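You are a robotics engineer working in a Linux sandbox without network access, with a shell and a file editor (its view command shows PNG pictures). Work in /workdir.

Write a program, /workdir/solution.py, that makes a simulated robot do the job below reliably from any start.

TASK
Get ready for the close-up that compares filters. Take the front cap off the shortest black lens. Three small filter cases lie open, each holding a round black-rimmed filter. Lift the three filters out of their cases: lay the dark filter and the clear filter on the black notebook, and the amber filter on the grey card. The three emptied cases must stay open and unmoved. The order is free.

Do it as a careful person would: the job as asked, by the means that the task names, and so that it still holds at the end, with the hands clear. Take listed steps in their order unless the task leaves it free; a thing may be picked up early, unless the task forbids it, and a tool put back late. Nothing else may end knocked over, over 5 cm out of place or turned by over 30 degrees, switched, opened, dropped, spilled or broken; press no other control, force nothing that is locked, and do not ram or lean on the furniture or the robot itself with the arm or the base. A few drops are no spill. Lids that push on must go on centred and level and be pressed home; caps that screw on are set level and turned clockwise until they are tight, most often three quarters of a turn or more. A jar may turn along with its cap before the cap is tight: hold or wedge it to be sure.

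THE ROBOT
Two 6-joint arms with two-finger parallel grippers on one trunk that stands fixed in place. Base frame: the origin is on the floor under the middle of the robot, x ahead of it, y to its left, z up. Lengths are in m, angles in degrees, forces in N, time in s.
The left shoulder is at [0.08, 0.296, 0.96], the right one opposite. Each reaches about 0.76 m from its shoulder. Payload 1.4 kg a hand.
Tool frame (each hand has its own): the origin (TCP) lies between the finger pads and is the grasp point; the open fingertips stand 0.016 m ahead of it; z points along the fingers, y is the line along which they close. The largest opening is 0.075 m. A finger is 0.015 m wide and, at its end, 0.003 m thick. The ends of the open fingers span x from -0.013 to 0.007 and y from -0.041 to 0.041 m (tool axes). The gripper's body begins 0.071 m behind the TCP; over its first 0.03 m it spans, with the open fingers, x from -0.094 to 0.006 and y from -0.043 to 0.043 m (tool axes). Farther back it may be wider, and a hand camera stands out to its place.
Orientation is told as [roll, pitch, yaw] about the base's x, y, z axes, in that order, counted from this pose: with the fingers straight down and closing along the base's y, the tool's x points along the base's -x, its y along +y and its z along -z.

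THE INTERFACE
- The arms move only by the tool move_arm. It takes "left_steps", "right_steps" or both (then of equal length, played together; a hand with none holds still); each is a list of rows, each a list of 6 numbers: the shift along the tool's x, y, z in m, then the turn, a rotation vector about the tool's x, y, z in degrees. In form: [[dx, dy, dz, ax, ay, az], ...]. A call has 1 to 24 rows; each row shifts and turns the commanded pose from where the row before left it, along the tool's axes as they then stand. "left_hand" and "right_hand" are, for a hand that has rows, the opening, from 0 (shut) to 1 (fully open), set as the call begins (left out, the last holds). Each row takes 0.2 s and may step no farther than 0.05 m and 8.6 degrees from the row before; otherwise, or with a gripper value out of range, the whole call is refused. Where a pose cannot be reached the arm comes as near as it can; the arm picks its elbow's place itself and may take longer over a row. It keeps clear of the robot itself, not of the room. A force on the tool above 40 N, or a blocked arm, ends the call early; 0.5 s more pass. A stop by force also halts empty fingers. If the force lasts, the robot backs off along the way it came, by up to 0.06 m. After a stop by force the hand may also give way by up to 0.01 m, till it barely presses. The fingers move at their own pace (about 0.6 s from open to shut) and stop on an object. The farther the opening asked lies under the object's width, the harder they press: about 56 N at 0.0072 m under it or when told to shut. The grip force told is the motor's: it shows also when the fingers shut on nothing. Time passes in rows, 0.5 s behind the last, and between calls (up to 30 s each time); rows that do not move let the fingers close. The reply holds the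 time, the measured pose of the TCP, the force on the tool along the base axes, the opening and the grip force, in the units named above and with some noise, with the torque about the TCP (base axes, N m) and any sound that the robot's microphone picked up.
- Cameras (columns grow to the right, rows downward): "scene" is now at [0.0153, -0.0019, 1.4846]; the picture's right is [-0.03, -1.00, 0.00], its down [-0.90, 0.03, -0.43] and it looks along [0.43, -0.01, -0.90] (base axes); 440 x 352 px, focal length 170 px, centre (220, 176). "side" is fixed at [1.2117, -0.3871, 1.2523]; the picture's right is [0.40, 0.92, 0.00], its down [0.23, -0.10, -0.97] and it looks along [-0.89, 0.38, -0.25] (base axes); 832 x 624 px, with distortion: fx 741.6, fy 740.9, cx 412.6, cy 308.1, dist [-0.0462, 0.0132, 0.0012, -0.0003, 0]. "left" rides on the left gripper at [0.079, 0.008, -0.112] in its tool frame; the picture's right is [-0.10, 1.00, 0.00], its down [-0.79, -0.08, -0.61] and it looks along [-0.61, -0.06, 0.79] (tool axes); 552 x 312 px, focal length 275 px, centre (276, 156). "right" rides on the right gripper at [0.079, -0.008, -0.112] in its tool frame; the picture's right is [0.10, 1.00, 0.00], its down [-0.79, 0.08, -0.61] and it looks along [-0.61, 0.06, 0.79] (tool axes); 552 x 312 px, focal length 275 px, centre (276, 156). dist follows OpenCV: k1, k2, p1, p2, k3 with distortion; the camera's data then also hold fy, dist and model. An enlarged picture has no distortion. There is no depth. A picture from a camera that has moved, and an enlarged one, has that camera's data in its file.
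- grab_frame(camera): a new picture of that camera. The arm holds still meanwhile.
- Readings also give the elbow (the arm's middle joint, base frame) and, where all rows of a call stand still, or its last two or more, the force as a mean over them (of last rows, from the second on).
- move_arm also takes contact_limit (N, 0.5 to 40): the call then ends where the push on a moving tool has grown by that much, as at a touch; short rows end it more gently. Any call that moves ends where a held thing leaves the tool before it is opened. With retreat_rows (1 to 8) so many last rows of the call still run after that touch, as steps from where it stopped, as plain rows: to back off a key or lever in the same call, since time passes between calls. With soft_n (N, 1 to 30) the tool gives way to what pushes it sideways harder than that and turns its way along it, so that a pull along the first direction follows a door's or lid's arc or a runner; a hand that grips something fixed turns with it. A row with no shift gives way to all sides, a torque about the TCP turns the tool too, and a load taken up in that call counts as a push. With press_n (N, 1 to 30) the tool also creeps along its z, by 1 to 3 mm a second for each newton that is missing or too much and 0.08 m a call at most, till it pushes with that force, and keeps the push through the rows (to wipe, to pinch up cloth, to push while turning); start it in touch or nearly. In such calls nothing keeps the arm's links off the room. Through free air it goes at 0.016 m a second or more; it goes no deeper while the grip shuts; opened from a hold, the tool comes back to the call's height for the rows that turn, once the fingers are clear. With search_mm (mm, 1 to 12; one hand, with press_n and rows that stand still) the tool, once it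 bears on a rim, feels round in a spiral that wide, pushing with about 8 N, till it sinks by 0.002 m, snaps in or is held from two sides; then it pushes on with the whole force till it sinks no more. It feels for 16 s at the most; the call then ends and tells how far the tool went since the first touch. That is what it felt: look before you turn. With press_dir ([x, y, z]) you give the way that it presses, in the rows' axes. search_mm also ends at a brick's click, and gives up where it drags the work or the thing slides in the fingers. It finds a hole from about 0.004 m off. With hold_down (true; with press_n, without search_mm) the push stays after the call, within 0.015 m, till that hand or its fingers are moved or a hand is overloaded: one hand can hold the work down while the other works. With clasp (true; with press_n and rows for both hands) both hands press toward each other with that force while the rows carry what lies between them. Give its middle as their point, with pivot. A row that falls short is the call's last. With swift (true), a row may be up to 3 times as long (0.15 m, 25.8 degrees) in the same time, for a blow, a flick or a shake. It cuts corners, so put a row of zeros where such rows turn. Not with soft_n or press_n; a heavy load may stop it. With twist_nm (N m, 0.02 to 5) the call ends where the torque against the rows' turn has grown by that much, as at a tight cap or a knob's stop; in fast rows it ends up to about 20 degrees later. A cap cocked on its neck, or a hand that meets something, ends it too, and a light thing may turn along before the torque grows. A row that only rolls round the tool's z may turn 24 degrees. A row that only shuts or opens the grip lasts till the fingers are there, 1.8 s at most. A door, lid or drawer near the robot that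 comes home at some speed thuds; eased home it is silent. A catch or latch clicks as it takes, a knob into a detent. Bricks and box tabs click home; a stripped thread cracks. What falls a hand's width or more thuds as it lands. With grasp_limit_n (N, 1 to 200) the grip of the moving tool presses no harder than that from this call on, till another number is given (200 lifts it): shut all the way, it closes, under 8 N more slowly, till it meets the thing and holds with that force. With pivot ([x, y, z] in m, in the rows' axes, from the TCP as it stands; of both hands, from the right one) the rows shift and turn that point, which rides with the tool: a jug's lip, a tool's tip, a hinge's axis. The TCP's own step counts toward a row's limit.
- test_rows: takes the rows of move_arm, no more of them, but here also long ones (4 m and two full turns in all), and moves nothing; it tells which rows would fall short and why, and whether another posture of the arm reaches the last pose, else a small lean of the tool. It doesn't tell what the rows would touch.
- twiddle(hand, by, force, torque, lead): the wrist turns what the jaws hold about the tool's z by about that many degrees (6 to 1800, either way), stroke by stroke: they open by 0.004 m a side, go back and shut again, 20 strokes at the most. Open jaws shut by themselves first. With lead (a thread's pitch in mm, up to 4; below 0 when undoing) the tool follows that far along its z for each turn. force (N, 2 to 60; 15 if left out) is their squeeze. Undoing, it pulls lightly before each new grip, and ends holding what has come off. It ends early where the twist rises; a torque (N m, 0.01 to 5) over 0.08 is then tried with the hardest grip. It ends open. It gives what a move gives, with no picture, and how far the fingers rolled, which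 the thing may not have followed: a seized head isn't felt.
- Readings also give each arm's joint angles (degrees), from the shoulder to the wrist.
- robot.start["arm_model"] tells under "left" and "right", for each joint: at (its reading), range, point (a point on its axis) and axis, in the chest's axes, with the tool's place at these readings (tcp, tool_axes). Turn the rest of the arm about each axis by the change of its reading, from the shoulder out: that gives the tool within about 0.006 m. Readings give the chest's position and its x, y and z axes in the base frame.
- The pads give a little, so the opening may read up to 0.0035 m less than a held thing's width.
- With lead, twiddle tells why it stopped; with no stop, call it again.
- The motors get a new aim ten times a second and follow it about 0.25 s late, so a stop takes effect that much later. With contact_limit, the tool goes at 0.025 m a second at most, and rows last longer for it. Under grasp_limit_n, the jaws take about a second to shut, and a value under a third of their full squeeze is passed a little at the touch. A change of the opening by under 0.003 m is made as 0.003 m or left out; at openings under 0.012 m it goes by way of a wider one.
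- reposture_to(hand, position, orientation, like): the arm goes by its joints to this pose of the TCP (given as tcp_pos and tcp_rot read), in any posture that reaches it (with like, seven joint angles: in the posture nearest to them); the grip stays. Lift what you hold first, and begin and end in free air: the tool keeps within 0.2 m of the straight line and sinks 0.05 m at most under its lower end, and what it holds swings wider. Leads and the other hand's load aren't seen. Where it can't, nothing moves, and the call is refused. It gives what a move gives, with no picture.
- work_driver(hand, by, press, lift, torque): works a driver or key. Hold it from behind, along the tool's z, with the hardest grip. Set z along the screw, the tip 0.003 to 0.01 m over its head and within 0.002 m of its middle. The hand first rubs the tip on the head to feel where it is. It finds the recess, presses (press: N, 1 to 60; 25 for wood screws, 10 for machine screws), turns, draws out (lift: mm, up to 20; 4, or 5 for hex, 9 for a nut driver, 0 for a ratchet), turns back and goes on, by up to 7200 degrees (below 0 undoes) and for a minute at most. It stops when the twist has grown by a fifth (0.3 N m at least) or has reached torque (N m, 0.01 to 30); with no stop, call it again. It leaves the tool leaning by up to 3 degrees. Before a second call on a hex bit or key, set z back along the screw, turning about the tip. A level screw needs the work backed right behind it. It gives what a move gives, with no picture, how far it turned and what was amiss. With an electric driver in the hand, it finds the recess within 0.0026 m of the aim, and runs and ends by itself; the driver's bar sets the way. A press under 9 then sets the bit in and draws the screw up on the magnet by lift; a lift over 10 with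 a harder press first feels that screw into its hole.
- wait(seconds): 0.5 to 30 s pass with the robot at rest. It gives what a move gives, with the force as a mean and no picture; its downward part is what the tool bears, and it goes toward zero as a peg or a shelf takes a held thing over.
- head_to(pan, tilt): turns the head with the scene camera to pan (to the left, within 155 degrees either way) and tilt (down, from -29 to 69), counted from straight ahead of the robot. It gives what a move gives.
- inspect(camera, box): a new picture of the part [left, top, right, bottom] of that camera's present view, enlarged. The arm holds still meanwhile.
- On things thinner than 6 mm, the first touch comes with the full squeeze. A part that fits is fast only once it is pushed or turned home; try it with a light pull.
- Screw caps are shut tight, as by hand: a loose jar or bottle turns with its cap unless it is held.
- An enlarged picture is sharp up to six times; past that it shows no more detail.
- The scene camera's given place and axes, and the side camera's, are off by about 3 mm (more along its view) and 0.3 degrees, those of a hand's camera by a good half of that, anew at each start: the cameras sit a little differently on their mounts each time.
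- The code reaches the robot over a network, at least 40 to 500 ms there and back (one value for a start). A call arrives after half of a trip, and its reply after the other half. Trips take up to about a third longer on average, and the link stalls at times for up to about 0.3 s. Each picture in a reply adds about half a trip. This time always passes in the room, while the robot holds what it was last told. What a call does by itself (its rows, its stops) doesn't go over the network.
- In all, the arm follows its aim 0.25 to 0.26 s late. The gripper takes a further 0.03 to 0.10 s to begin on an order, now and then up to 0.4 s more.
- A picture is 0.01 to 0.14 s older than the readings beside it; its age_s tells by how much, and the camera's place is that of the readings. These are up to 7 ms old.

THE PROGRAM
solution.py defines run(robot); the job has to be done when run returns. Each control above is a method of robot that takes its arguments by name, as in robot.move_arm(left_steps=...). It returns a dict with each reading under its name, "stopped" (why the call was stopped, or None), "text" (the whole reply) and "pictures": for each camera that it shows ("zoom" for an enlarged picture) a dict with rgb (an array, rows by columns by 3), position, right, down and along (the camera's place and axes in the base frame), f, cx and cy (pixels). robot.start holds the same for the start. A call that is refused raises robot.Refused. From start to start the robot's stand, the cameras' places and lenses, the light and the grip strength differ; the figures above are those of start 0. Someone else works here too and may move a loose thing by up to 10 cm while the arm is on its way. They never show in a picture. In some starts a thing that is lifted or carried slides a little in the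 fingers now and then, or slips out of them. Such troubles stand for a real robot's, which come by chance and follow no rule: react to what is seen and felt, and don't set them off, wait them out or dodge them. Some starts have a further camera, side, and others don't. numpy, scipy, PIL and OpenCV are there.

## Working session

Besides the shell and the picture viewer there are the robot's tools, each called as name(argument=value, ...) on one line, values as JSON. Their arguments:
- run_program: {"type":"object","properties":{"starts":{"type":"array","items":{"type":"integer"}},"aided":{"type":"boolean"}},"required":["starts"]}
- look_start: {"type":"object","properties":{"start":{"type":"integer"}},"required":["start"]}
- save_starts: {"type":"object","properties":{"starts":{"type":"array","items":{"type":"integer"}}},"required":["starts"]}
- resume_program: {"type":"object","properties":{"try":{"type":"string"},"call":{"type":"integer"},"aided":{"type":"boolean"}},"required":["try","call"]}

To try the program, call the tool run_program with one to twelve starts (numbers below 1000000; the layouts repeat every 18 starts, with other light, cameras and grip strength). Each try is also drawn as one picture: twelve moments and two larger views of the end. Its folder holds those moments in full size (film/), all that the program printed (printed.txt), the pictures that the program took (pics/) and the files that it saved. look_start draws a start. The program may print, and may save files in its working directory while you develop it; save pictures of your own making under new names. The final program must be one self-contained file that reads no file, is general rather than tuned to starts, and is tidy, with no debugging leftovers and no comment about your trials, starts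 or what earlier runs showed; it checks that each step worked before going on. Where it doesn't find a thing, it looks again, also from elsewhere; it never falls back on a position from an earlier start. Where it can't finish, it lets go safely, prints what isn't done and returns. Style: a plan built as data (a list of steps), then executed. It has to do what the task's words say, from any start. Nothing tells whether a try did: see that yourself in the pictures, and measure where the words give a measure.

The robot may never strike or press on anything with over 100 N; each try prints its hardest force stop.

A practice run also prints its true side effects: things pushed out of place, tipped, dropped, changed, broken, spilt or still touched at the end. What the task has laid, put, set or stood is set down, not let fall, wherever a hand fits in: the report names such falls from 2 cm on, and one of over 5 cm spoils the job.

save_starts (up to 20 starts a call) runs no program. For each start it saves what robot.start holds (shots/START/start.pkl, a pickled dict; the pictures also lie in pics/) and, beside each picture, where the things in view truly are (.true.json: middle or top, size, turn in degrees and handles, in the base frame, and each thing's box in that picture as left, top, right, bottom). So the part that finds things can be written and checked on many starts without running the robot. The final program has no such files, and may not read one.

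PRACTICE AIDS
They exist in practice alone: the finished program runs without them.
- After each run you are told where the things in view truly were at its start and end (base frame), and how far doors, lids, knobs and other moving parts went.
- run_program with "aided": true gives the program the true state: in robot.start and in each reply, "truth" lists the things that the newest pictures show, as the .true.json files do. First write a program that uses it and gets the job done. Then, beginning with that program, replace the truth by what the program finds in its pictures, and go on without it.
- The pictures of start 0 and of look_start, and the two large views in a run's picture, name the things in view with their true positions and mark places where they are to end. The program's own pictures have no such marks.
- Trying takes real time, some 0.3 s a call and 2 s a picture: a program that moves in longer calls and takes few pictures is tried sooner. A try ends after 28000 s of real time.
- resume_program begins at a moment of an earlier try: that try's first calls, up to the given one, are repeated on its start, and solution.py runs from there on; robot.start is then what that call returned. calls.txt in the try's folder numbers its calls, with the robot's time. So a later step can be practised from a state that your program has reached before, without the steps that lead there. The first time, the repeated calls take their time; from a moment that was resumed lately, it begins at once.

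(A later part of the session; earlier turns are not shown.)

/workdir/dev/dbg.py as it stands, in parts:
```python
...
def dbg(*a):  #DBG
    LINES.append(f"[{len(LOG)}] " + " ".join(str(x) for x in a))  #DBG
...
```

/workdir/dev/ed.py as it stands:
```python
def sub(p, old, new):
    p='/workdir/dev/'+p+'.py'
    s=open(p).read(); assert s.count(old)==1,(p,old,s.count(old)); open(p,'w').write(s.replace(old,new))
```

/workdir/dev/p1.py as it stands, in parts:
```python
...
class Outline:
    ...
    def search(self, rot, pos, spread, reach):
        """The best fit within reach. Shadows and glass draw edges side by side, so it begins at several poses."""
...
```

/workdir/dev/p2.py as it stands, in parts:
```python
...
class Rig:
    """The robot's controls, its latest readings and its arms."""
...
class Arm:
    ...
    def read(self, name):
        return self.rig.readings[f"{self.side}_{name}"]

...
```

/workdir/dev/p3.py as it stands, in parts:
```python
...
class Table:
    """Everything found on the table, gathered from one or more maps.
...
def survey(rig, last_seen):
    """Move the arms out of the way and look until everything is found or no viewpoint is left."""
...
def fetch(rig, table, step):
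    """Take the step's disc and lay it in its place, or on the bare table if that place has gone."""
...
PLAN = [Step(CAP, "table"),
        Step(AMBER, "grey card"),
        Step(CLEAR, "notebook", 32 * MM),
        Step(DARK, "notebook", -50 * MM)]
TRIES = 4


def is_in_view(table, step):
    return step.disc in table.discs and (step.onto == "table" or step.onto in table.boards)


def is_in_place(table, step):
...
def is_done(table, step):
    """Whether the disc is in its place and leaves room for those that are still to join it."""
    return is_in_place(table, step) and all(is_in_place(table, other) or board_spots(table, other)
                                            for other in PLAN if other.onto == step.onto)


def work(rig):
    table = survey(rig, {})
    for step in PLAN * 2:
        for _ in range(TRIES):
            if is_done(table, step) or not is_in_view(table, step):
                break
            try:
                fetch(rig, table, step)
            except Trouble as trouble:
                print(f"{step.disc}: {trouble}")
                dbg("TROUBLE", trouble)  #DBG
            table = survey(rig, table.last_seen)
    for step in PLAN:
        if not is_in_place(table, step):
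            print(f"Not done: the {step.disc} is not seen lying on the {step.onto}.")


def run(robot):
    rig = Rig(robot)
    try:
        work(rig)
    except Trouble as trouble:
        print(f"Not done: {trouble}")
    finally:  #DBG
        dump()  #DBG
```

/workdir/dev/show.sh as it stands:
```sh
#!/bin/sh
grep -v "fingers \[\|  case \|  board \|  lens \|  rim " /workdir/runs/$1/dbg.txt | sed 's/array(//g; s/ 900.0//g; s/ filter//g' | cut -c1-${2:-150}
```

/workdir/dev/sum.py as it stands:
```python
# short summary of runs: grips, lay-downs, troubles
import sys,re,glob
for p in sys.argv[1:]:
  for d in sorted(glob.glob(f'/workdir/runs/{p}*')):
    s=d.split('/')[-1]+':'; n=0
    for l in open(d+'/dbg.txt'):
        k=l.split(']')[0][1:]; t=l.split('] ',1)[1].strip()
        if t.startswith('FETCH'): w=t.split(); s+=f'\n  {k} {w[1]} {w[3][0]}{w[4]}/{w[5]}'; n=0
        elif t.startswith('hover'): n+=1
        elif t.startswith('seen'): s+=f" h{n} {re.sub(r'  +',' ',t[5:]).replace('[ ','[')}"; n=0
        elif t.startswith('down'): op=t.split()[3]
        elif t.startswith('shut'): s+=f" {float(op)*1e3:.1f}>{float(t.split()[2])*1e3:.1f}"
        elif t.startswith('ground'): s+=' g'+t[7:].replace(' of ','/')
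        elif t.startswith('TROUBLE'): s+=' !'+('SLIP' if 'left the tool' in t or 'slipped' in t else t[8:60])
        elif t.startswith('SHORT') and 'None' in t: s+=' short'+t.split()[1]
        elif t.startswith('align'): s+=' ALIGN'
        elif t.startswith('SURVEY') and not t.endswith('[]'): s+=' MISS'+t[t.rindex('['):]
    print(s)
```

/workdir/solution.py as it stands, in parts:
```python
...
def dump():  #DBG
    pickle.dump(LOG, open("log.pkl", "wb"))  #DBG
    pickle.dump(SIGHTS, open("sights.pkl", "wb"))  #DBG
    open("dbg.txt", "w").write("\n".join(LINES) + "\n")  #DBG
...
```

run_program(starts=[24,25,29,30,31,32,33,34])

```text
start 24: the program ran to its end; ended at 286 s after 193 calls; force stops 0; side effects: none; picture: runs/040_start24/film.png
truly, at the start (base frame, m): standard prime lens middle [0.48, -0.12, 0.936], turned -90.0 degrees; 58mm neutral density filter middle [0.511, 0.36, 0.907], turned 115.0 degrees; notebook middle [0.49, 0.1, 0.906], turned -90.0 degrees; 58mm UV filter middle [0.51, 0.26, 0.907], turned 55.0 degrees; 58mm warming filter middle [0.51, -0.22, 0.907], turned 115.0 degrees; plastic grey card middle [0.49, -0.34, 0.901], turned -90.0 degrees; 58mm UV filter case middle [0.51, 0.26, 0.904], turned 90.0 degrees; 58mm warming filter case middle [0.51, -0.22, 0.904], turned 90.0 degrees; 58mm neutral density filter case middle [0.51, 0.36, 0.904], turned 90.0 degrees; standard prime rear cap middle [0.48, -0.12, 0.907], turned -90.0 degrees; standard lens focus ring middle [0.48, -0.12, 0.949], turned to 0.0 degrees (shut 0.0, open 110.0); standard prime front cap middle [0.48, -0.12, 0.965], turned -90.0 degrees; 58mm UV filter case lid middle [0.589, 0.26, 0.905], turned to 175.0 degrees (shut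 0.0, open 175.0); 58mm warming filter case lid middle [0.589, -0.22, 0.905], turned to 175.0 degrees (shut 0.0, open 175.0); 58mm neutral density filter case lid middle [0.589, 0.36, 0.905], turned to 175.0 degrees (shut 0.0, open 175.0)
truly, at the end (base frame, m): standard prime lens middle [0.48, -0.12, 0.936], turned -90.0 degrees; 58mm neutral density filter middle [0.441, 0.101, 0.916], turned 38.0 degrees; notebook middle [0.49, 0.1, 0.906], turned -90.0 degrees; 58mm UV filter middle [0.515, 0.1, 0.916], turned 76.0 degrees; 58mm warming filter middle [0.49, -0.339, 0.905], turned 154.0 degrees; plastic grey card middle [0.49, -0.34, 0.901], turned -90.0 degrees; 58mm neutral density filter case middle [0.509, 0.361, 0.904], turned 90.0 degrees; standard prime front cap middle [0.422, -0.188, 0.904], turned -157.0 degrees; 58mm UV filter case middle [0.509, 0.26, 0.904], turned 90.0 degrees; 58mm neutral density filter case lid middle [0.588, 0.361, 0.905], turned to 175.0 degrees (shut 0.0, open 175.0); 58mm warming filter case middle [0.51, -0.22, 0.904], turned 90.0 degrees; 58mm UV filter case lid middle [0.588, 0.26, 0.905], turned to 175.0 degrees (shut 0.0, open 175.0)
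truly, parts that move: standard lens focus ring turns from 0 (shut) to 110 (open) degrees: 0 at the start, 0 to 0.2 on the way, 0.1 at the end; 58mm UV filter case lid turns from 0 (shut) to 175 (open) degrees: 175 at the start, 175 to 175 on the way, 175 at the end; 58mm warming filter case lid turns from 0 (shut) to 175 (open) degrees: 175 at the start, 175 to 175 on the way, 175 at the end; 58mm neutral density filter case lid turns from 0 (shut) to 175 (open) degrees: 175 at the start, 175 to 175 on the way, 175 at the end; 77mm polarizing filter case lid turns from 0 (shut) to 175 (open) degrees: -0 at the start, -0 to -0 on the way, -0 at the end; 77mm polarizer ring turns from 0 (shut) to 360 (open) degrees: -0 at the start, -0 to -0 on the way, -0 at the end; standard prime focus switch slides from 0 (shut) to 4 (open) mm: 0 at the start, 0 to 0 on the way, 0 at the end; wide lens focus ring turns from 0 (shut) to 110 (open) degrees: 0 at the start, 0 to 0 on the way, 0 at the end

start 25: the program ran to its end; ended at 355 s after 214 calls; force stops 0; side effects: none; picture: runs/040_start25/film.png
truly, at the start (base frame, m): standard prime lens middle [0.48, -0.17, 0.936], turned -90.0 degrees; 58mm neutral density filter middle [0.511, 0.31, 0.907], turned 115.0 degrees; notebook middle [0.49, 0.05, 0.906], turned -90.0 degrees; 58mm UV filter middle [0.51, 0.21, 0.907], turned 55.0 degrees; 58mm warming filter middle [0.51, -0.27, 0.907], turned 115.0 degrees; plastic grey card middle [0.49, -0.39, 0.901], turned -90.0 degrees; standard prime rear cap middle [0.48, -0.17, 0.907], turned -90.0 degrees; standard lens focus ring middle [0.48, -0.17, 0.949], turned to 0.0 degrees (shut 0.0, open 110.0); 58mm warming filter case middle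 [0.51, -0.27, 0.904], turned 90.0 degrees; standard prime front cap middle [0.48, -0.17, 0.965], turned -90.0 degrees; 58mm UV filter case middle [0.51, 0.21, 0.904], turned 90.0 degrees; 58mm neutral density filter case middle [0.51, 0.31, 0.904], turned 90.0 degrees; 58mm warming filter case lid middle [0.589, -0.27, 0.905], turned to 175.0 degrees (shut 0.0, open 175.0); 58mm UV filter case lid middle [0.589, 0.21, 0.905], turned to 175.0 degrees (shut 0.0, open 175.0); 58mm neutral density filter case lid middle [0.589, 0.31, 0.905], turned to 175.0 degrees (shut 0.0, open 175.0)
truly, at the end (base frame, m): standard prime lens middle [0.48, -0.169, 0.936], turned -90.0 degrees; 58mm neutral density filter middle [0.45, 0.06, 0.916], turned 36.0 degrees; notebook middle [0.49, 0.05, 0.906], turned -90.0 degrees; 58mm UV filter middle [0.521, 0.054, 0.916], turned 72.0 degrees; 58mm warming filter middle [0.488, -0.386, 0.905], turned 151.0 degrees; plastic grey card middle [0.49, -0.39, 0.901], turned -90.0 degrees; standard prime front cap middle [0.418, -0.24, 0.904], turned -165.0 degrees; 58mm neutral density filter case middle [0.51, 0.311, 0.904], turned 90.0 degrees; 58mm warming filter case middle [0.509, -0.27, 0.904], turned 90.0 degrees; 58mm neutral density filter case lid middle [0.589, 0.311, 0.905], turned to 175.0 degrees (shut 0.0, open 175.0); 58mm UV filter case middle [0.51, 0.211, 0.904], turned 89.0 degrees; standard lens focus ring middle [0.48, -0.169, 0.949], turned to 0.1 degrees (shut 0.0, open 110.0); 58mm warming filter case lid middle [0.588, -0.27, 0.905], turned to 175.0 degrees (shut 0.0, open 175.0); standard prime rear cap middle [0.48, -0.169, 0.907], turned -90.0 degrees
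truly, parts that move: standard lens focus ring turns from 0 (shut) to 110 (open) degrees: 0 at the start, 0 to 0.1 on the way, 0.1 at the end; 58mm warming filter case lid turns from 0 (shut) to 175 (open) degrees: 175 at the start, 175 to 175 on the way, 175 at the end; 58mm UV filter case lid turns from 0 (shut) to 175 (open) degrees: 175 at the start, 175 to 175 on the way, 175 at the end; 58mm neutral density filter case lid turns from 0 (shut) to 175 (open) degrees: 175 at the start, 175 to 175 on the way, 175 at the end; 77mm polarizing filter case lid turns from 0 (shut) to 175 (open) degrees: -0 at the start, -0 to -0 on the way, -0 at the end; 77mm polarizer ring turns from 0 (shut) to 360 (open) degrees: -0 at the start, -0 to -0 on the way, -0 at the end; standard prime focus switch slides from 0 (shut) to 4 (open) mm: 0 at the start, 0 to 0 on the way, 0 at the end; 58mm polarizing filter case lid turns from 0 (shut) to 175 (open) degrees: -0 at the start, -0 to -0 on the way, -0 at the end
clear filter: the left arm stopped: stopped in row 6 (left hand): the held thing left the tool; the commanded pose is now the measured one

start 29: the program ran to its end; ended at 340 s after 240 calls; force stops 0; side effects: none; picture: runs/040_start29/film.png
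truly, at the start (base frame, m): standard prime lens middle [0.53, -0.12, 0.936], turned -90.0 degrees; 58mm neutral density filter middle [0.561, 0.36, 0.907], turned 115.0 degrees; notebook middle [0.54, 0.1, 0.906], turned -90.0 degrees; 58mm UV filter middle [0.56, 0.26, 0.907], turned 55.0 degrees; 58mm warming filter middle [0.56, -0.22, 0.907], turned 115.0 degrees; plastic grey card middle [0.54, -0.34, 0.901], turned -90.0 degrees; 58mm UV filter case middle [0.56, 0.26, 0.904], turned 90.0 degrees; 58mm neutral density filter case middle [0.56, 0.36, 0.904], turned 90.0 degrees; 58mm warming filter case middle [0.56, -0.22, 0.904], turned 90.0 degrees; standard prime rear cap middle [0.53, -0.12, 0.907], turned -90.0 degrees; standard lens focus ring middle [0.53, -0.12, 0.949], turned to 0.0 degrees (shut 0.0, open 110.0); standard prime front cap middle [0.53, -0.12, 0.965], turned -90.0 degrees; 58mm UV filter case lid middle [0.639, 0.26, 0.905], turned to 175.0 degrees (shut 0.0, open 175.0); 58mm neutral density filter case lid middle [0.639, 0.36, 0.905], turned to 175.0 degrees (shut 0.0, open 175.0); 58mm warming filter case lid middle [0.639, -0.22, 0.905], turned to 175.0 degrees (shut 0.0, open 175.0)
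truly, at the end (base frame, m): standard prime lens middle [0.528, -0.12, 0.936], turned -89.0 degrees; 58mm neutral density filter middle [0.505, 0.144, 0.916], turned 58.0 degrees; notebook middle [0.54, 0.1, 0.906], turned -90.0 degrees; 58mm UV filter middle [0.571, 0.099, 0.916], turned 91.0 degrees; 58mm warming filter middle [0.539, -0.331, 0.905], turned 67.0 degrees; plastic grey card middle [0.54, -0.34, 0.901], turned -90.0 degrees; 58mm neutral density filter case middle [0.56, 0.361, 0.904], turned 90.0 degrees; standard prime front cap middle [0.466, -0.181, 0.904], turned -156.0 degrees; 58mm UV filter case middle [0.559, 0.26, 0.904], turned 90.0 degrees; 58mm warming filter case middle [0.56, -0.219, 0.904], turned 90.0 degrees; 58mm neutral density filter case lid middle [0.639, 0.36, 0.905], turned to 175.0 degrees (shut 0.0, open 175.0)
truly, parts that move: standard lens focus ring turns from 0 (shut) to 110 (open) degrees: 0 at the start, 0 to 1.5 on the way, 1.4 at the end; 58mm UV filter case lid turns from 0 (shut) to 175 (open) degrees: 175 at the start, 175 to 175 on the way, 175 at the end; 58mm neutral density filter case lid turns from 0 (shut) to 175 (open) degrees: 175 at the start, 175 to 175 on the way, 175 at the end; 58mm warming filter case lid turns from 0 (shut) to 175 (open) degrees: 175 at the start, 175 to 175 on the way, 175 at the end; 77mm polarizing filter case lid turns from 0 (shut) to 175 (open) degrees: -0 at the start, -0 to -0 on the way, -0 at the end; 77mm polarizer ring turns from 0 (shut) to 360 (open) degrees: -0 at the start, -0 to -0 on the way, -0 at the end; standard prime focus switch slides from 0 (shut) to 4 (open) mm: 0 at the start, 0 to 0 on the way, 0 at the end; 58mm polarizing filter case lid turns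 from 0 (shut) to 175 (open) degrees: -0 at the start, -0 to -0 on the way, -0 at the end
clear filter: the left arm stopped: stopped in row 10 (left hand): the held thing left the tool; the commanded pose is now the measured one
dark filter: the left arm stopped: stopped in row 22 (left hand): the held thing left the tool; the commanded pose is now the measured one

start 30: the program ran to its end; ended at 268 s after 194 calls; force stops 0; side effects: none; picture: runs/040_start30/film.png
truly, at the start (base frame, m): standard prime lens middle [0.48, -0.12, 0.936], turned -90.0 degrees; 58mm neutral density filter middle [0.511, 0.36, 0.907], turned 115.0 degrees; notebook middle [0.49, 0.1, 0.906], turned -90.0 degrees; 58mm UV filter middle [0.51, 0.26, 0.907], turned 55.0 degrees; 58mm warming filter middle [0.51, -0.22, 0.907], turned 115.0 degrees; plastic grey card middle [0.49, -0.34, 0.901], turned -90.0 degrees; 58mm warming filter case middle [0.51, -0.22, 0.904], turned 90.0 degrees; 58mm UV filter case middle [0.51, 0.26, 0.904], turned 90.0 degrees; standard prime rear cap middle [0.48, -0.12, 0.907], turned -90.0 degrees; standard lens focus ring middle [0.48, -0.12, 0.949], turned to 0.0 degrees (shut 0.0, open 110.0); standard prime front cap middle [0.48, -0.12, 0.965], turned -90.0 degrees; 58mm neutral density filter case middle [0.51, 0.36, 0.904], turned 90.0 degrees; 58mm warming filter case lid middle [0.589, -0.22, 0.905], turned to 175.0 degrees (shut 0.0, open 175.0); 58mm UV filter case lid middle [0.589, 0.26, 0.905], turned to 175.0 degrees (shut 0.0, open 175.0); 58mm neutral density filter case lid middle [0.589, 0.36, 0.905], turned to 175.0 degrees (shut 0.0, open 175.0)
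truly, at the end (base frame, m): standard prime lens middle [0.48, -0.12, 0.936], turned -90.0 degrees; 58mm neutral density filter middle [0.451, 0.107, 0.916], turned 45.0 degrees; notebook middle [0.49, 0.1, 0.906], turned -90.0 degrees; 58mm UV filter middle [0.525, 0.102, 0.916], turned 76.0 degrees; 58mm warming filter middle [0.486, -0.33, 0.905], turned 65.0 degrees; plastic grey card middle [0.49, -0.344, 0.901], turned -90.0 degrees; 58mm neutral density filter case middle [0.511, 0.361, 0.904], turned 90.0 degrees; standard prime front cap middle [0.424, -0.185, 0.904], turned -159.0 degrees; 58mm UV filter case middle [0.51, 0.26, 0.904], turned 90.0 degrees; 58mm neutral density filter case lid middle [0.59, 0.36, 0.905], turned to 175.0 degrees (shut 0.0, open 175.0); 58mm warming filter case middle [0.51, -0.221, 0.904], turned 91.0 degrees; 58mm UV filter case lid middle [0.589, 0.26, 0.905], turned to 175.0 degrees (shut 0.0, open 175.0); standard lens focus ring middle [0.48, -0.12, 0.949], turned to 0.0 degrees (shut 0.0, open 110.0); 58mm warming filter case lid middle [0.589, -0.22, 0.905], turned to 175.0 degrees (shut 0.0, open 175.0)
truly, parts that move: standard lens focus ring turns from 0 (shut) to 110 (open) degrees: 0 at the start, 0 to 0 on the way, 0 at the end; 58mm warming filter case lid turns from 0 (shut) to 175 (open) degrees: 175 at the start, 175 to 175 on the way, 175 at the end; 58mm UV filter case lid turns from 0 (shut) to 175 (open) degrees: 175 at the start, 175 to 175 on the way, 175 at the end; 58mm neutral density filter case lid turns from 0 (shut) to 175 (open) degrees: 175 at the start, 175 to 175 on the way, 175 at the end; 77mm polarizing filter case lid turns from 0 (shut) to 175 (open) degrees: -0 at the start,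 -0 to -0 on the way, -0 at the end; 77mm polarizer ring turns from 0 (shut) to 360 (open) degrees: -0 at the start, -0 to -0 on the way, -0 at the end; standard prime focus switch slides from 0 (shut) to 4 (open) mm: 0 at the start, 0 to 0 on the way, 0 at the end; 58mm polarizing filter case lid turns from 0 (shut) to 175 (open) degrees: -0 at the start, -0 to -0 on the way, -0 at the end

start 31: the program ran to its end; ended at 368 s after 216 calls; force stops 0; side effects: none; picture: runs/040_start31/film.png
truly, at the start (base frame, m): standard prime lens middle [0.48, -0.17, 0.936], turned -90.0 degrees; 58mm neutral density filter middle [0.511, 0.31, 0.907], turned 115.0 degrees; notebook middle [0.49, 0.05, 0.906], turned -90.0 degrees; 58mm UV filter middle [0.51, 0.21, 0.907], turned 55.0 degrees; 58mm warming filter middle [0.51, -0.27, 0.907], turned 115.0 degrees; plastic grey card middle [0.49, -0.39, 0.901], turned -90.0 degrees; standard prime rear cap middle [0.48, -0.17, 0.907], turned -90.0 degrees; standard lens focus ring middle [0.48, -0.17, 0.949], turned to 0.0 degrees (shut 0.0, open 110.0); standard prime front cap middle [0.48, -0.17, 0.965], turned -90.0 degrees; 58mm warming filter case middle [0.51, -0.27, 0.904], turned 90.0 degrees; 58mm UV filter case middle [0.51, 0.21, 0.904], turned 90.0 degrees; 58mm neutral density filter case middle [0.51, 0.31, 0.904], turned 90.0 degrees; 58mm warming filter case lid middle [0.589, -0.27, 0.905], turned to 175.0 degrees (shut 0.0, open 175.0); 58mm UV filter case lid middle [0.589, 0.21, 0.905], turned to 175.0 degrees (shut 0.0, open 175.0); 58mm neutral density filter case lid middle [0.589, 0.31, 0.905], turned to 175.0 degrees (shut 0.0, open 175.0)
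truly, at the end (base frame, m): standard prime lens middle [0.481, -0.169, 0.936], turned -91.0 degrees; 58mm neutral density filter middle [0.441, 0.058, 0.916], turned 87.0 degrees; notebook middle [0.49, 0.05, 0.906], turned -90.0 degrees; 58mm UV filter middle [0.523, 0.055, 0.916], turned 73.0 degrees; 58mm warming filter middle [0.49, -0.388, 0.905], turned 149.0 degrees; plastic grey card middle [0.49, -0.39, 0.901], turned -90.0 degrees; 58mm neutral density filter case middle [0.509, 0.31, 0.904], turned 90.0 degrees; standard prime front cap middle [0.418, -0.226, 0.904], turned -161.0 degrees; 58mm warming filter case middle [0.509, -0.27, 0.904], turned 90.0 degrees; 58mm neutral density filter case lid middle [0.588, 0.31, 0.905], turned to 175.0 degrees (shut 0.0, open 175.0); 58mm UV filter case middle [0.509, 0.211, 0.904], turned 89.0 degrees; standard lens focus ring middle [0.481, -0.169, 0.949], turned to -0.0 degrees (shut 0.0, open 110.0); 58mm warming filter case lid middle [0.587, -0.27, 0.905], turned to 175.0 degrees (shut 0.0, open 175.0); standard prime rear cap middle [0.481, -0.169, 0.907], turned -91.0 degrees
truly, parts that move: standard lens focus ring turns from 0 (shut) to 110 (open) degrees: 0 at the start, 0 to 0.1 on the way, -0 at the end; 58mm warming filter case lid turns from 0 (shut) to 175 (open) degrees: 175 at the start, 175 to 175 on the way, 175 at the end; 58mm UV filter case lid turns from 0 (shut) to 175 (open) degrees: 175 at the start, 175 to 175 on the way, 175 at the end; 58mm neutral density filter case lid turns from 0 (shut) to 175 (open) degrees: 175 at the start, 175 to 175 on the way, 175 at the end; 77mm polarizing filter case lid turns from 0 (shut) to 175 (open) degrees: -0 at the start, -0 to -0 on the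 way, -0 at the end; 77mm polarizer ring turns from 0 (shut) to 360 (open) degrees: -0 at the start, -0 to -0 on the way, -0 at the end; standard prime focus switch slides from 0 (shut) to 4 (open) mm: 0 at the start, 0 to 0 on the way, 0 at the end; wide lens focus ring turns from 0 (shut) to 110 (open) degrees: 0 at the start, 0 to 0 on the way, 0 at the end
dark filter: the left arm stopped: stopped in row 13 (left hand): the held thing left the tool; the commanded pose is now the measured one

start 32: the program ran to its end; ended at 396 s after 280 calls; force stops 0; side effects: none; picture: runs/040_start32/film.png
truly, at the start (base frame, m): standard prime lens middle [0.53, -0.12, 0.936], turned -90.0 degrees; 58mm neutral density filter middle [0.561, 0.36, 0.907], turned 115.0 degrees; notebook middle [0.54, 0.1, 0.906], turned -90.0 degrees; 58mm UV filter middle [0.56, 0.26, 0.907], turned 55.0 degrees; 58mm warming filter middle [0.56, -0.22, 0.907], turned 115.0 degrees; plastic grey card middle [0.54, -0.34, 0.901], turned -90.0 degrees; 58mm UV filter case middle [0.56, 0.26, 0.904], turned 90.0 degrees; 58mm neutral density filter case middle [0.56, 0.36, 0.904], turned 90.0 degrees; 58mm warming filter case middle [0.56, -0.22, 0.904], turned 90.0 degrees; standard prime rear cap middle [0.53, -0.12, 0.907], turned -90.0 degrees; standard lens focus ring middle [0.53, -0.12, 0.949], turned to 0.0 degrees (shut 0.0, open 110.0); standard prime front cap middle [0.53, -0.12, 0.965], turned -90.0 degrees; 58mm UV filter case lid middle [0.639, 0.26, 0.905], turned to 175.0 degrees (shut 0.0, open 175.0); 58mm neutral density filter case lid middle [0.639, 0.36, 0.905], turned to 175.0 degrees (shut 0.0, open 175.0); 58mm warming filter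 case lid middle [0.639, -0.22, 0.905], turned to 175.0 degrees (shut 0.0, open 175.0)
truly, at the end (base frame, m): standard prime lens middle [0.528, -0.119, 0.936], turned -90.0 degrees; 58mm neutral density filter middle [0.494, 0.111, 0.916], turned 49.0 degrees; notebook middle [0.54, 0.1, 0.906], turned -90.0 degrees; 58mm UV filter middle [0.572, 0.1, 0.916], turned 95.0 degrees; 58mm warming filter middle [0.541, -0.332, 0.905], turned 69.0 degrees; plastic grey card middle [0.541, -0.34, 0.901], turned -90.0 degrees; 58mm neutral density filter case middle [0.56, 0.36, 0.904], turned 90.0 degrees; standard prime front cap middle [0.462, -0.182, 0.904], turned -155.0 degrees; 58mm UV filter case middle [0.561, 0.261, 0.904], turned 89.0 degrees; 58mm neutral density filter case lid middle [0.639, 0.36, 0.905], turned to 175.0 degrees (shut 0.0, open 175.0); 58mm warming filter case middle [0.561, -0.218, 0.904], turned 90.0 degrees
truly, parts that move: standard lens focus ring turns from 0 (shut) to 110 (open) degrees: 0 at the start, 0 to 0.5 on the way, 0.5 at the end; 58mm UV filter case lid turns from 0 (shut) to 175 (open) degrees: 175 at the start, 175 to 175 on the way, 175 at the end; 58mm neutral density filter case lid turns from 0 (shut) to 175 (open) degrees: 175 at the start, 175 to 175 on the way, 175 at the end; 58mm warming filter case lid turns from 0 (shut) to 175 (open) degrees: 175 at the start, 175 to 175 on the way, 175 at the end; 77mm polarizing filter case lid turns from 0 (shut) to 175 (open) degrees: -0 at the start, -0 to -0 on the way, -0 at the end; 77mm polarizer ring turns from 0 (shut) to 360 (open) degrees: -0 at the start, -0 to -0 on the way, -0 at the end; standard prime focus switch slides from 0 (shut) to 4 (open) mm: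 0 at the start, 0 to 0 on the way, 0 at the end; 58mm polarizing filter case lid turns from 0 (shut) to 175 (open) degrees: -0 at the start, -0 to -0 on the way, -0 at the end
clear filter: the left arm stopped: stopped in row 11 (left hand): the held thing left the tool; the commanded pose is now the measured one

start 33: the program ran to its end; ended at 338 s after 197 calls; force stops 0; side effects: none; picture: runs/040_start33/film.png
truly, at the start (base frame, m): standard prime lens middle [0.48, -0.17, 0.936], turned -90.0 degrees; 58mm neutral density filter middle [0.511, 0.31, 0.907], turned 115.0 degrees; notebook middle [0.49, 0.05, 0.906], turned -90.0 degrees; 58mm UV filter middle [0.51, 0.21, 0.907], turned 55.0 degrees; 58mm warming filter middle [0.51, -0.27, 0.907], turned 115.0 degrees; plastic grey card middle [0.49, -0.39, 0.901], turned -90.0 degrees; standard prime rear cap middle [0.48, -0.17, 0.907], turned -90.0 degrees; standard lens focus ring middle [0.48, -0.17, 0.949], turned to 0.0 degrees (shut 0.0, open 110.0); standard prime front cap middle [0.48, -0.17, 0.965], turned -90.0 degrees; 58mm warming filter case middle [0.51, -0.27, 0.904], turned 90.0 degrees; 58mm UV filter case middle [0.51, 0.21, 0.904], turned 90.0 degrees; 58mm neutral density filter case middle [0.51, 0.31, 0.904], turned 90.0 degrees; 58mm warming filter case lid middle [0.589, -0.27, 0.905], turned to 175.0 degrees (shut 0.0, open 175.0); 58mm UV filter case lid middle [0.589, 0.21, 0.905], turned to 175.0 degrees (shut 0.0, open 175.0); 58mm neutral density filter case lid middle [0.589, 0.31, 0.905], turned to 175.0 degrees (shut 0.0, open 175.0)
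truly, at the end (base frame, m): standard prime lens middle [0.48, -0.17, 0.936], turned -90.0 degrees; 58mm neutral density filter middle [0.438, 0.027, 0.916], turned 118.0 degrees; notebook middle [0.49, 0.05, 0.906], turned -90.0 degrees; 58mm UV filter middle [0.503, 0.067, 0.916], turned 73.0 degrees; 58mm warming filter middle [0.492, -0.39, 0.905], turned 151.0 degrees; plastic grey card middle [0.49, -0.39, 0.901], turned -90.0 degrees; 58mm neutral density filter case middle [0.509, 0.31, 0.904], turned 90.0 degrees; standard prime front cap middle [0.422, -0.229, 0.904], turned -160.0 degrees; 58mm warming filter case middle [0.509, -0.27, 0.904], turned 90.0 degrees; 58mm neutral density filter case lid middle [0.588, 0.31, 0.905], turned to 175.0 degrees (shut 0.0, open 175.0); 58mm UV filter case middle [0.51, 0.21, 0.904], turned 90.0 degrees; standard lens focus ring middle [0.48, -0.17, 0.949], turned to 0.0 degrees (shut 0.0, open 110.0); standard prime rear cap middle [0.48, -0.17, 0.907], turned -90.0 degrees; 58mm warming filter case lid middle [0.588, -0.269, 0.905], turned to 175.0 degrees (shut 0.0, open 175.0)
truly, parts that move: standard lens focus ring turns from 0 (shut) to 110 (open) degrees: 0 at the start, 0 to 0.1 on the way, 0 at the end; 58mm warming filter case lid turns from 0 (shut) to 175 (open) degrees: 175 at the start, 175 to 175 on the way, 175 at the end; 58mm UV filter case lid turns from 0 (shut) to 175 (open) degrees: 175 at the start, 175 to 175 on the way, 175 at the end; 58mm neutral density filter case lid turns from 0 (shut) to 175 (open) degrees: 175 at the start, 175 to 175 on the way, 175 at the end; 77mm polarizing filter case lid turns from 0 (shut) to 175 (open) degrees: -0 at the start, -0 to -0 on the way,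 -0 at the end; 77mm polarizer ring turns from 0 (shut) to 360 (open) degrees: -0 at the start, -0 to -0 on the way, -0 at the end; standard prime focus switch slides from 0 (shut) to 4 (open) mm: 0 at the start, 0 to 0 on the way, 0 at the end; wide lens focus ring turns from 0 (shut) to 110 (open) degrees: 0 at the start, 0 to 0 on the way, 0 at the end
front cap: the right arm stopped: stopped in row 16 (right hand): the held thing left the tool; the commanded pose is now the measured one

start 34: the program ran to its end; ended at 317 s after 244 calls; force stops 0; side effects: none; picture: runs/040_start34/film.png
truly, at the start (base frame, m): standard prime lens middle [0.53, -0.12, 0.936], turned -90.0 degrees; 58mm neutral density filter middle [0.561, 0.36, 0.907], turned 115.0 degrees; notebook middle [0.54, 0.1, 0.906], turned -90.0 degrees; 58mm UV filter middle [0.56, 0.26, 0.907], turned 55.0 degrees; 58mm warming filter middle [0.56, -0.22, 0.907], turned 115.0 degrees; plastic grey card middle [0.54, -0.34, 0.901], turned -90.0 degrees; 58mm UV filter case middle [0.56, 0.26, 0.904], turned 90.0 degrees; 58mm neutral density filter case middle [0.56, 0.36, 0.904], turned 90.0 degrees; 58mm warming filter case middle [0.56, -0.22, 0.904], turned 90.0 degrees; standard prime focus switch middle [0.535, -0.158, 0.931], slid to 0.0 (shut 0.0, open 0.004); standard prime rear cap middle [0.53, -0.12, 0.907], turned -90.0 degrees; standard lens focus ring middle [0.53, -0.12, 0.949], turned to 0.0 degrees (shut 0.0, open 110.0); standard prime front cap middle [0.53, -0.12, 0.965], turned -90.0 degrees; 58mm UV filter case lid middle [0.639, 0.26, 0.905], turned to 175.0 degrees (shut 0.0, open 175.0); 58mm neutral density filter case lid middle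 [0.639, 0.36, 0.905], turned to 175.0 degrees (shut 0.0, open 175.0); 58mm warming filter case lid middle [0.639, -0.22, 0.905], turned to 175.0 degrees (shut 0.0, open 175.0)
truly, at the end (base frame, m): standard prime lens middle [0.529, -0.12, 0.936], turned -90.0 degrees; 58mm neutral density filter middle [0.495, 0.102, 0.916], turned 45.0 degrees; notebook middle [0.54, 0.1, 0.906], turned -90.0 degrees; 58mm UV filter middle [0.575, 0.093, 0.916], turned 77.0 degrees; 58mm warming filter middle [0.543, -0.335, 0.905], turned 66.0 degrees; plastic grey card middle [0.541, -0.34, 0.901], turned -90.0 degrees; 58mm neutral density filter case middle [0.56, 0.36, 0.904], turned 90.0 degrees; standard prime front cap middle [0.458, -0.174, 0.904], turned -156.0 degrees; 58mm UV filter case middle [0.56, 0.26, 0.904], turned 90.0 degrees; 58mm neutral density filter case lid middle [0.639, 0.36, 0.905], turned to 175.0 degrees (shut 0.0, open 175.0); 58mm warming filter case middle [0.56, -0.219, 0.904], turned 89.0 degrees
truly, parts that move: standard prime focus switch slides from 0 (shut) to 4 (open) mm: 0 at the start, 0 to 0 on the way, 0 at the end; standard lens focus ring turns from 0 (shut) to 110 (open) degrees: 0 at the start, 0 to 0.7 on the way, 0.7 at the end; 58mm UV filter case lid turns from 0 (shut) to 175 (open) degrees: 175 at the start, 175 to 175 on the way, 175 at the end; 58mm neutral density filter case lid turns from 0 (shut) to 175 (open) degrees: 175 at the start, 175 to 175 on the way, 175 at the end; 58mm warming filter case lid turns from 0 (shut) to 175 (open) degrees: 175 at the start, 175 to 175 on the way, 175 at the end; 77mm polarizing filter case lid turns from 0 (shut) to 175 (open) degrees: -0 at the start, -0 to -0 on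 the way, -0 at the end; 77mm polarizer ring turns from 0 (shut) to 360 (open) degrees: -0 at the start, -0 to -0 on the way, -0 at the end; 58mm polarizing filter case lid turns from 0 (shut) to 175 (open) degrees: -0 at the start, -0 to -0 on the way, -0 at the end
amber filter: the right arm stopped: stopped in row 6 (right hand): the held thing left the tool; the commanded pose is now the measured one
```

```bash
cd /workdir; python dev/sum.py 040; dev/show.sh 040_start33 260 | grep "SURVEY\|FETCH\|TROUBLE"
```

```text
040_start24:
  9 front r55/87 h2 [1.6 -1.5 -0.2 -0.4] 62.9>59.5
  79 amber r20/-44 h2 [1.4 0.4 -0.3 -0.1] 63.6>59.2 g0/80
  116 clear l20/-46 h3 [1.6 -0.7 -0.1 0.2] 63.9>59.2 g0/80
  152 dark l16/47 h3 [-0.3 1.0 0.5 0.1] 63.9>57.8 g0/81
040_start25:
  9 front r55/84 h2 [0.5 -1.8 0.8 -0.4] 62.9>59.3
  75 amber r16/-46 h3 [0.9 1.4 0.0 -0.5] 64.1>59.5 g0/80
  115 clear l24/-47 h3 [0.4 1.1 -0.1 0.4] 64.1>59.0 !SLIP
  141 clear l24/-47 h3 [-0.4 1.0 -0.8 0.3] 64.1>59.3 g0/81
  179 dark l16/46 h1 [-1.7 -0.7 0.7 0.5] 63.8>57.8 g0/81
040_start29:
  9 front r55/84 h4 [-1.1 0.3 -0.6 -0.1] 62.8>59.3
  86 amber r24/44 h3 [1.8 0.5 0.1 -0.1] 64.0>58.9 g0/82
  126 clear l28/-45 h3 [-1.3 -0.3 0.5 0.2] 64.0>59.3 !SLIP
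  152 clear l28/-50 h3 [-0.1 -1.1 6.0 -0.1] h2 [1.4 -1.9 7.5 -0.0] h4 [-1.5 0.4 -2.6 -0.3] 69.8>58.9 g0/80
  219 dark l24/47 h1 [-3.1 0.5 2.2 0.5] 63.6>57.7 !SLIP
040_start30:
  9 front r55/87 h2 [0.5 -0.2 0.6 -1.1] 63.0>59.4
  76 amber r16/45 h2 [2.3 -1.5 -0.0 -0.3] 64.0>59.1 g0/81
  118 clear l24/-44 h3 [0.9 0.8 -0.4 -0.0] 63.7>59.1 g0/81
  156 dark l16/43 h1 [0.1 -1.2 0.4 0.0] 64.0>58.1 g0/81
040_start31:
  9 front r55/81 h2 [-0.8 -1.3 0.3 -0.3] 62.9>59.2
  74 amber r16/-46 h3 [0.3 0.1 0.3 0.1] 64.4>59.4 g0/79
  115 clear l24/-46 h2 [0.9 -0.6 0.1 -0.1] 64.1>59.2 g0/81
  151 dark l16/-44 h3 [-0.1 0.6 0.8 -0.1] 64.1>59.2 !SLIP
  177 dark l16/-6 h2 [2.1 0.6 -3.8 0.2] 69.9>59.2 g0/77
040_start32:
  9 front r55/81 h5 [0.9 0.6 -0.3 0.1] 63.0>59.2
  80 amber r28/44 h2 [1.9 -1.6 -0.6 -0.5] 64.0>56.6 h4 [-1.1 0.7 1.6 -0.2] 63.4>56.6 h3 [-0.4 -0.5 0.3 -0.1] 64.0>50.9 h2 [-0.3 -0.7 -0.8 0.2] 64.0>59.2 g0/83
  179 clear l32/-45 h3 [-1.1 0.5 0.7 0.0] 64.0>59.2 !SLIP
  205 clear l32/-52 h2 [0.3 -0.4 -3.2 -0.5] 69.4>59.2 g0/80
  241 dark l24/41 h2 [2.2 -0.5 1.3 -0.3] 64.0>58.6 g0/83
040_start33:
  9 front r55/81 h3 [0.9 -0.1 0.3 -0.5] 63.2>59.3 !SLIP
  69 amber r16/-47 h6 [0.4 1.9 0.1 1.1] 64.0>59.7 g0/80
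  117 clear l20/-47 h3 [0.1 0.8 -0.4 -0.0] 64.0>59.3 g0/80
  155 dark l16/-44 h5 [-0.6 0.6 0.6 0.2] 64.0>59.7 g0/81
040_start34:
  9 front r55/84 h1 [2.7 -0.8 -0.3 -0.1] 62.9>59.2
  79 amber r24/44 h2 [-0.8 -0.1 -0.7 -0.0] 64.0>56.6 h2 [0.9 -0.7 -0.5 0.0] 64.0>58.8 !SLIP
  122 amber r24/44 h2 [1.8 -0.3 -1.8 -0.1] 64.0>58.8 g0/82
  162 clear l28/-45 h2 [-2.3 0.3 1.1 0.1] 64.0>59.2 g0/82
  199 dark l24/46 h2 [1.2 -0.6 1.4 -0.5] 64.0>58.8 g0/82
[9] SURVEY {'dark ': [509.7, 305.5]), 'clear': [509.9, 205.3]), 'amber': [ 511.4, -277.2]), 'front': [ 482.4, -176.3])} {'notebook': ([491.9,  43.5,]), 0), 'grey card': ([ 493.2, -399.3, ]), -88)} [[ 511.4, -277.2,    0.6]), [509.9, 205.3,   0.2]), [509.7, 305
[9] FETCH front cap right 55 81 [ 420.0 -240.0 ]
[62] TROUBLE the right arm stopped: stopped in row 16 (right hand): the held thing left the tool; the commanded pose is now the measured one
[69] SURVEY {'dark ': [509.8, 305.1]), 'clear': [509.7, 205.3]), 'amber': [ 511.5, -277.2]), 'front': ([ 425.6, -236.6, ]), [0.0, 0.0]))} {'notebook': ([491.9,  43.5,]), 0), 'grey card': ([ 493.2, -399.3, ]), -88)} [[ 511.5, -277.2,    0.7]), [509.7, 205.3,   
[69] FETCH amber right 16 -47 [ 493.2 -399.3  902.0]
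[117] SURVEY {'dark ': [509.9, 305.2]), 'clear': [509.7, 205.3]), 'amber': ([ 493.6, -396.2,  902.0]), [0.0, 0.0])), 'front': ([ 423.6, -234.6, ]), [0.0, 0.0]))} {'notebook': ([491.9,  43.5,]), 0), 'grey card': ([ 493.2, -399.3, ]), -88)} [[509.7, 205.3,   0.6
[117] FETCH clear left 20 -47 [503.9  61.5 913.0]
[155] SURVEY {'dark ': [509.8, 305.3]), 'clear': ([502.5,  62.2, 913.0]), [0.0, 0.0])), 'amber': ([ 493.6, -396.2,  902.0]), [0.0, 0.0])), 'front': ([ 423.6, -234.6, ]), [0.0, 0.0]))} {'notebook': ([491.9,  43.5,]), 0), 'grey card': ([ 493.2, -399.3, ]), -88)}
[155] FETCH dark left 16 -44 [437.9  19.5 913.0]
[197] SURVEY {'dark ': ([442.2,  21.4, 913.0]), [0.0, 0.0])), 'clear': ([502.5,  62.2, 913.0]), [0.0, 0.0])), 'amber': ([ 493.6, -396.2,  902.0]), [0.0, 0.0])), 'front': ([ 423.6, -234.6, ]), [0.0, 0.0]))} {'notebook': ([491.9,  43.5,]), 0), 'grey card': ([ 49
```

```bash
cd /workdir; ls runs | wc -l; ls runs/040_start33; python - <<'E'
import glob,re,numpy as np
from numpy import array
for d in sorted(glob.glob('/workdir/runs/0[234]*')):
    try: ls=[l for l in open(d+'/dbg.txt') if 'SURVEY' in l]
    except: continue
    P=[]
    for l in ls:
        m=[re.search(k+r"': \(array\(\[ *(-?[\d.]+), *(-?[\d.]+)",l) for k in ('notebook','grey card')]
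        if all(m): P.append([float(x) for mm in m for x in mm.groups()])
    if len(P)>1:
        P=np.array(P); j=np.abs(P-P[0]).max()
        if j>12: print(d,j,P[0],P[-1])
E
```

```text
105
calls.txt
dbg.txt
film
film.png
log.pkl
pics
printed.txt
sights.pkl
solution.py
```

```bash
cd /workdir; python - <<'E'
import glob,re,numpy as np
n=0
for d in sorted(glob.glob('/workdir/runs/0[234]*')):
    try: ls=[l for l in open(d+'/dbg.txt') if 'SURVEY' in l]
    except: continue
    P=[]
    for l in ls:
        t=l[l.index('))} [')+4:] if '))} [' in l else l[l.rindex('} [')+2:]
        c=re.findall(r"array\(\[ *(-?[\d.]+), *(-?[\d.]+), *(-?[\d.]+)",t)
        if len(c)==3: P.append(sorted([[float(x) for x in cc] for cc in c],key=lambda v:v[1]))
    if len(P)>1:
        n+=1; P=np.array(P); j=np.abs(P-P[0])[...,:2].max(); a=np.abs(P-P[0])[...,2].max()
        if j>6 or a>5: print(d[-12:],round(j,1),round(a,1))
print(n)
E
```

```text
s/029_start0 15.0 4.6
s/029_start2 4.7 8.0
/034_start14 3.6 8.1
44
```

```bash
cd /workdir/dev; python - <<'E'
from ed import sub
s=open('p3.py').read()
i=s.index('def work(rig):')
s=s[:i]+'''def run(robot):
    rig, table = Rig(robot), Table({})
    try:
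        table = survey(rig, table.last_seen)
        for step in PLAN * PASSES:
            for _ in range(TRIES):
                if is_done(table, step) or not is_in_view(table, step):
                    break
                try:
                    fetch(rig, table, step)
                except Trouble as trouble:
                    print(f"{step.disc}: {trouble}")
                    dbg("TROUBLE", trouble)  #DBG
                table = survey(rig, table.last_seen)
    except Trouble as trouble:
        print(f"Cannot go on: {trouble}")
    finally:  #DBG
        dump()  #DBG
    for step in PLAN:
        if not is_in_place(table, step):
            print(f"Not done: the {step.disc} is not seen lying on the {step.onto}.")
'''
s=s.replace("TRIES = 4\n","# A step is tried several times, and a second pass takes up what is left or was disturbed meanwhile.\nTRIES, PASSES = 4, 2\n")
open('p3.py','w').write(s)
E
cat > final.sh <<'E'
#!/bin/sh
cd /workdir; cat dev/p1.py dev/p2.py dev/p3.py | grep -v '#DBG' > solution.py
E
chmod +x final.sh; ./final.sh; cd ..; wc solution.py; awk 'length>120{print FILENAME":"NR": "length}' solution.py; python -m pyflakes solution.py; python -m pycodestyle --max-line-length=120 solution.py | head; python - <<'E'
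import ast,re,collections
src=open('/workdir/solution.py').read(); t=ast.parse(src)
names=collections.Counter(re.findall(r'[A-Za-z_]\w*',src))
for n in ast.walk(t):
    if isinstance(n,(ast.FunctionDef,ast.ClassDef)) and names[n.name]<2: print('unused def',n.name)
    if isinstance(n,ast.Name) and isinstance(n.ctx,ast.Store) and names[n.id]<2: print('unused name',n.id)
    if isinstance(n,ast.Attribute) and isinstance(n.ctx,ast.Store) and names[n.attr]<2: print('unused attr',n.attr)
    if isinstance(n,ast.FunctionDef):
        used={m.id for m in ast.walk(n) if isinstance(m,ast.Name) and isinstance(m.ctx,ast.Load)}
        st={m.id for m in ast.walk(n) if isinstance(m,ast.Name) and isinstance(m.ctx,ast.Store)}|{a.arg for a in n.args.args}
        for u in st-used-{'_','self'}: print('unused local',n.name,u)
E
grep -n "dbg\|state(\|LOG\|SIGHTS\|DBG" solution.py
```

```text
 1409  8500 67607 solution.py
solution.py:854: 121
unused def run
python3.13: No module named pyflakes
python3.13: No module named pycodestyle
```

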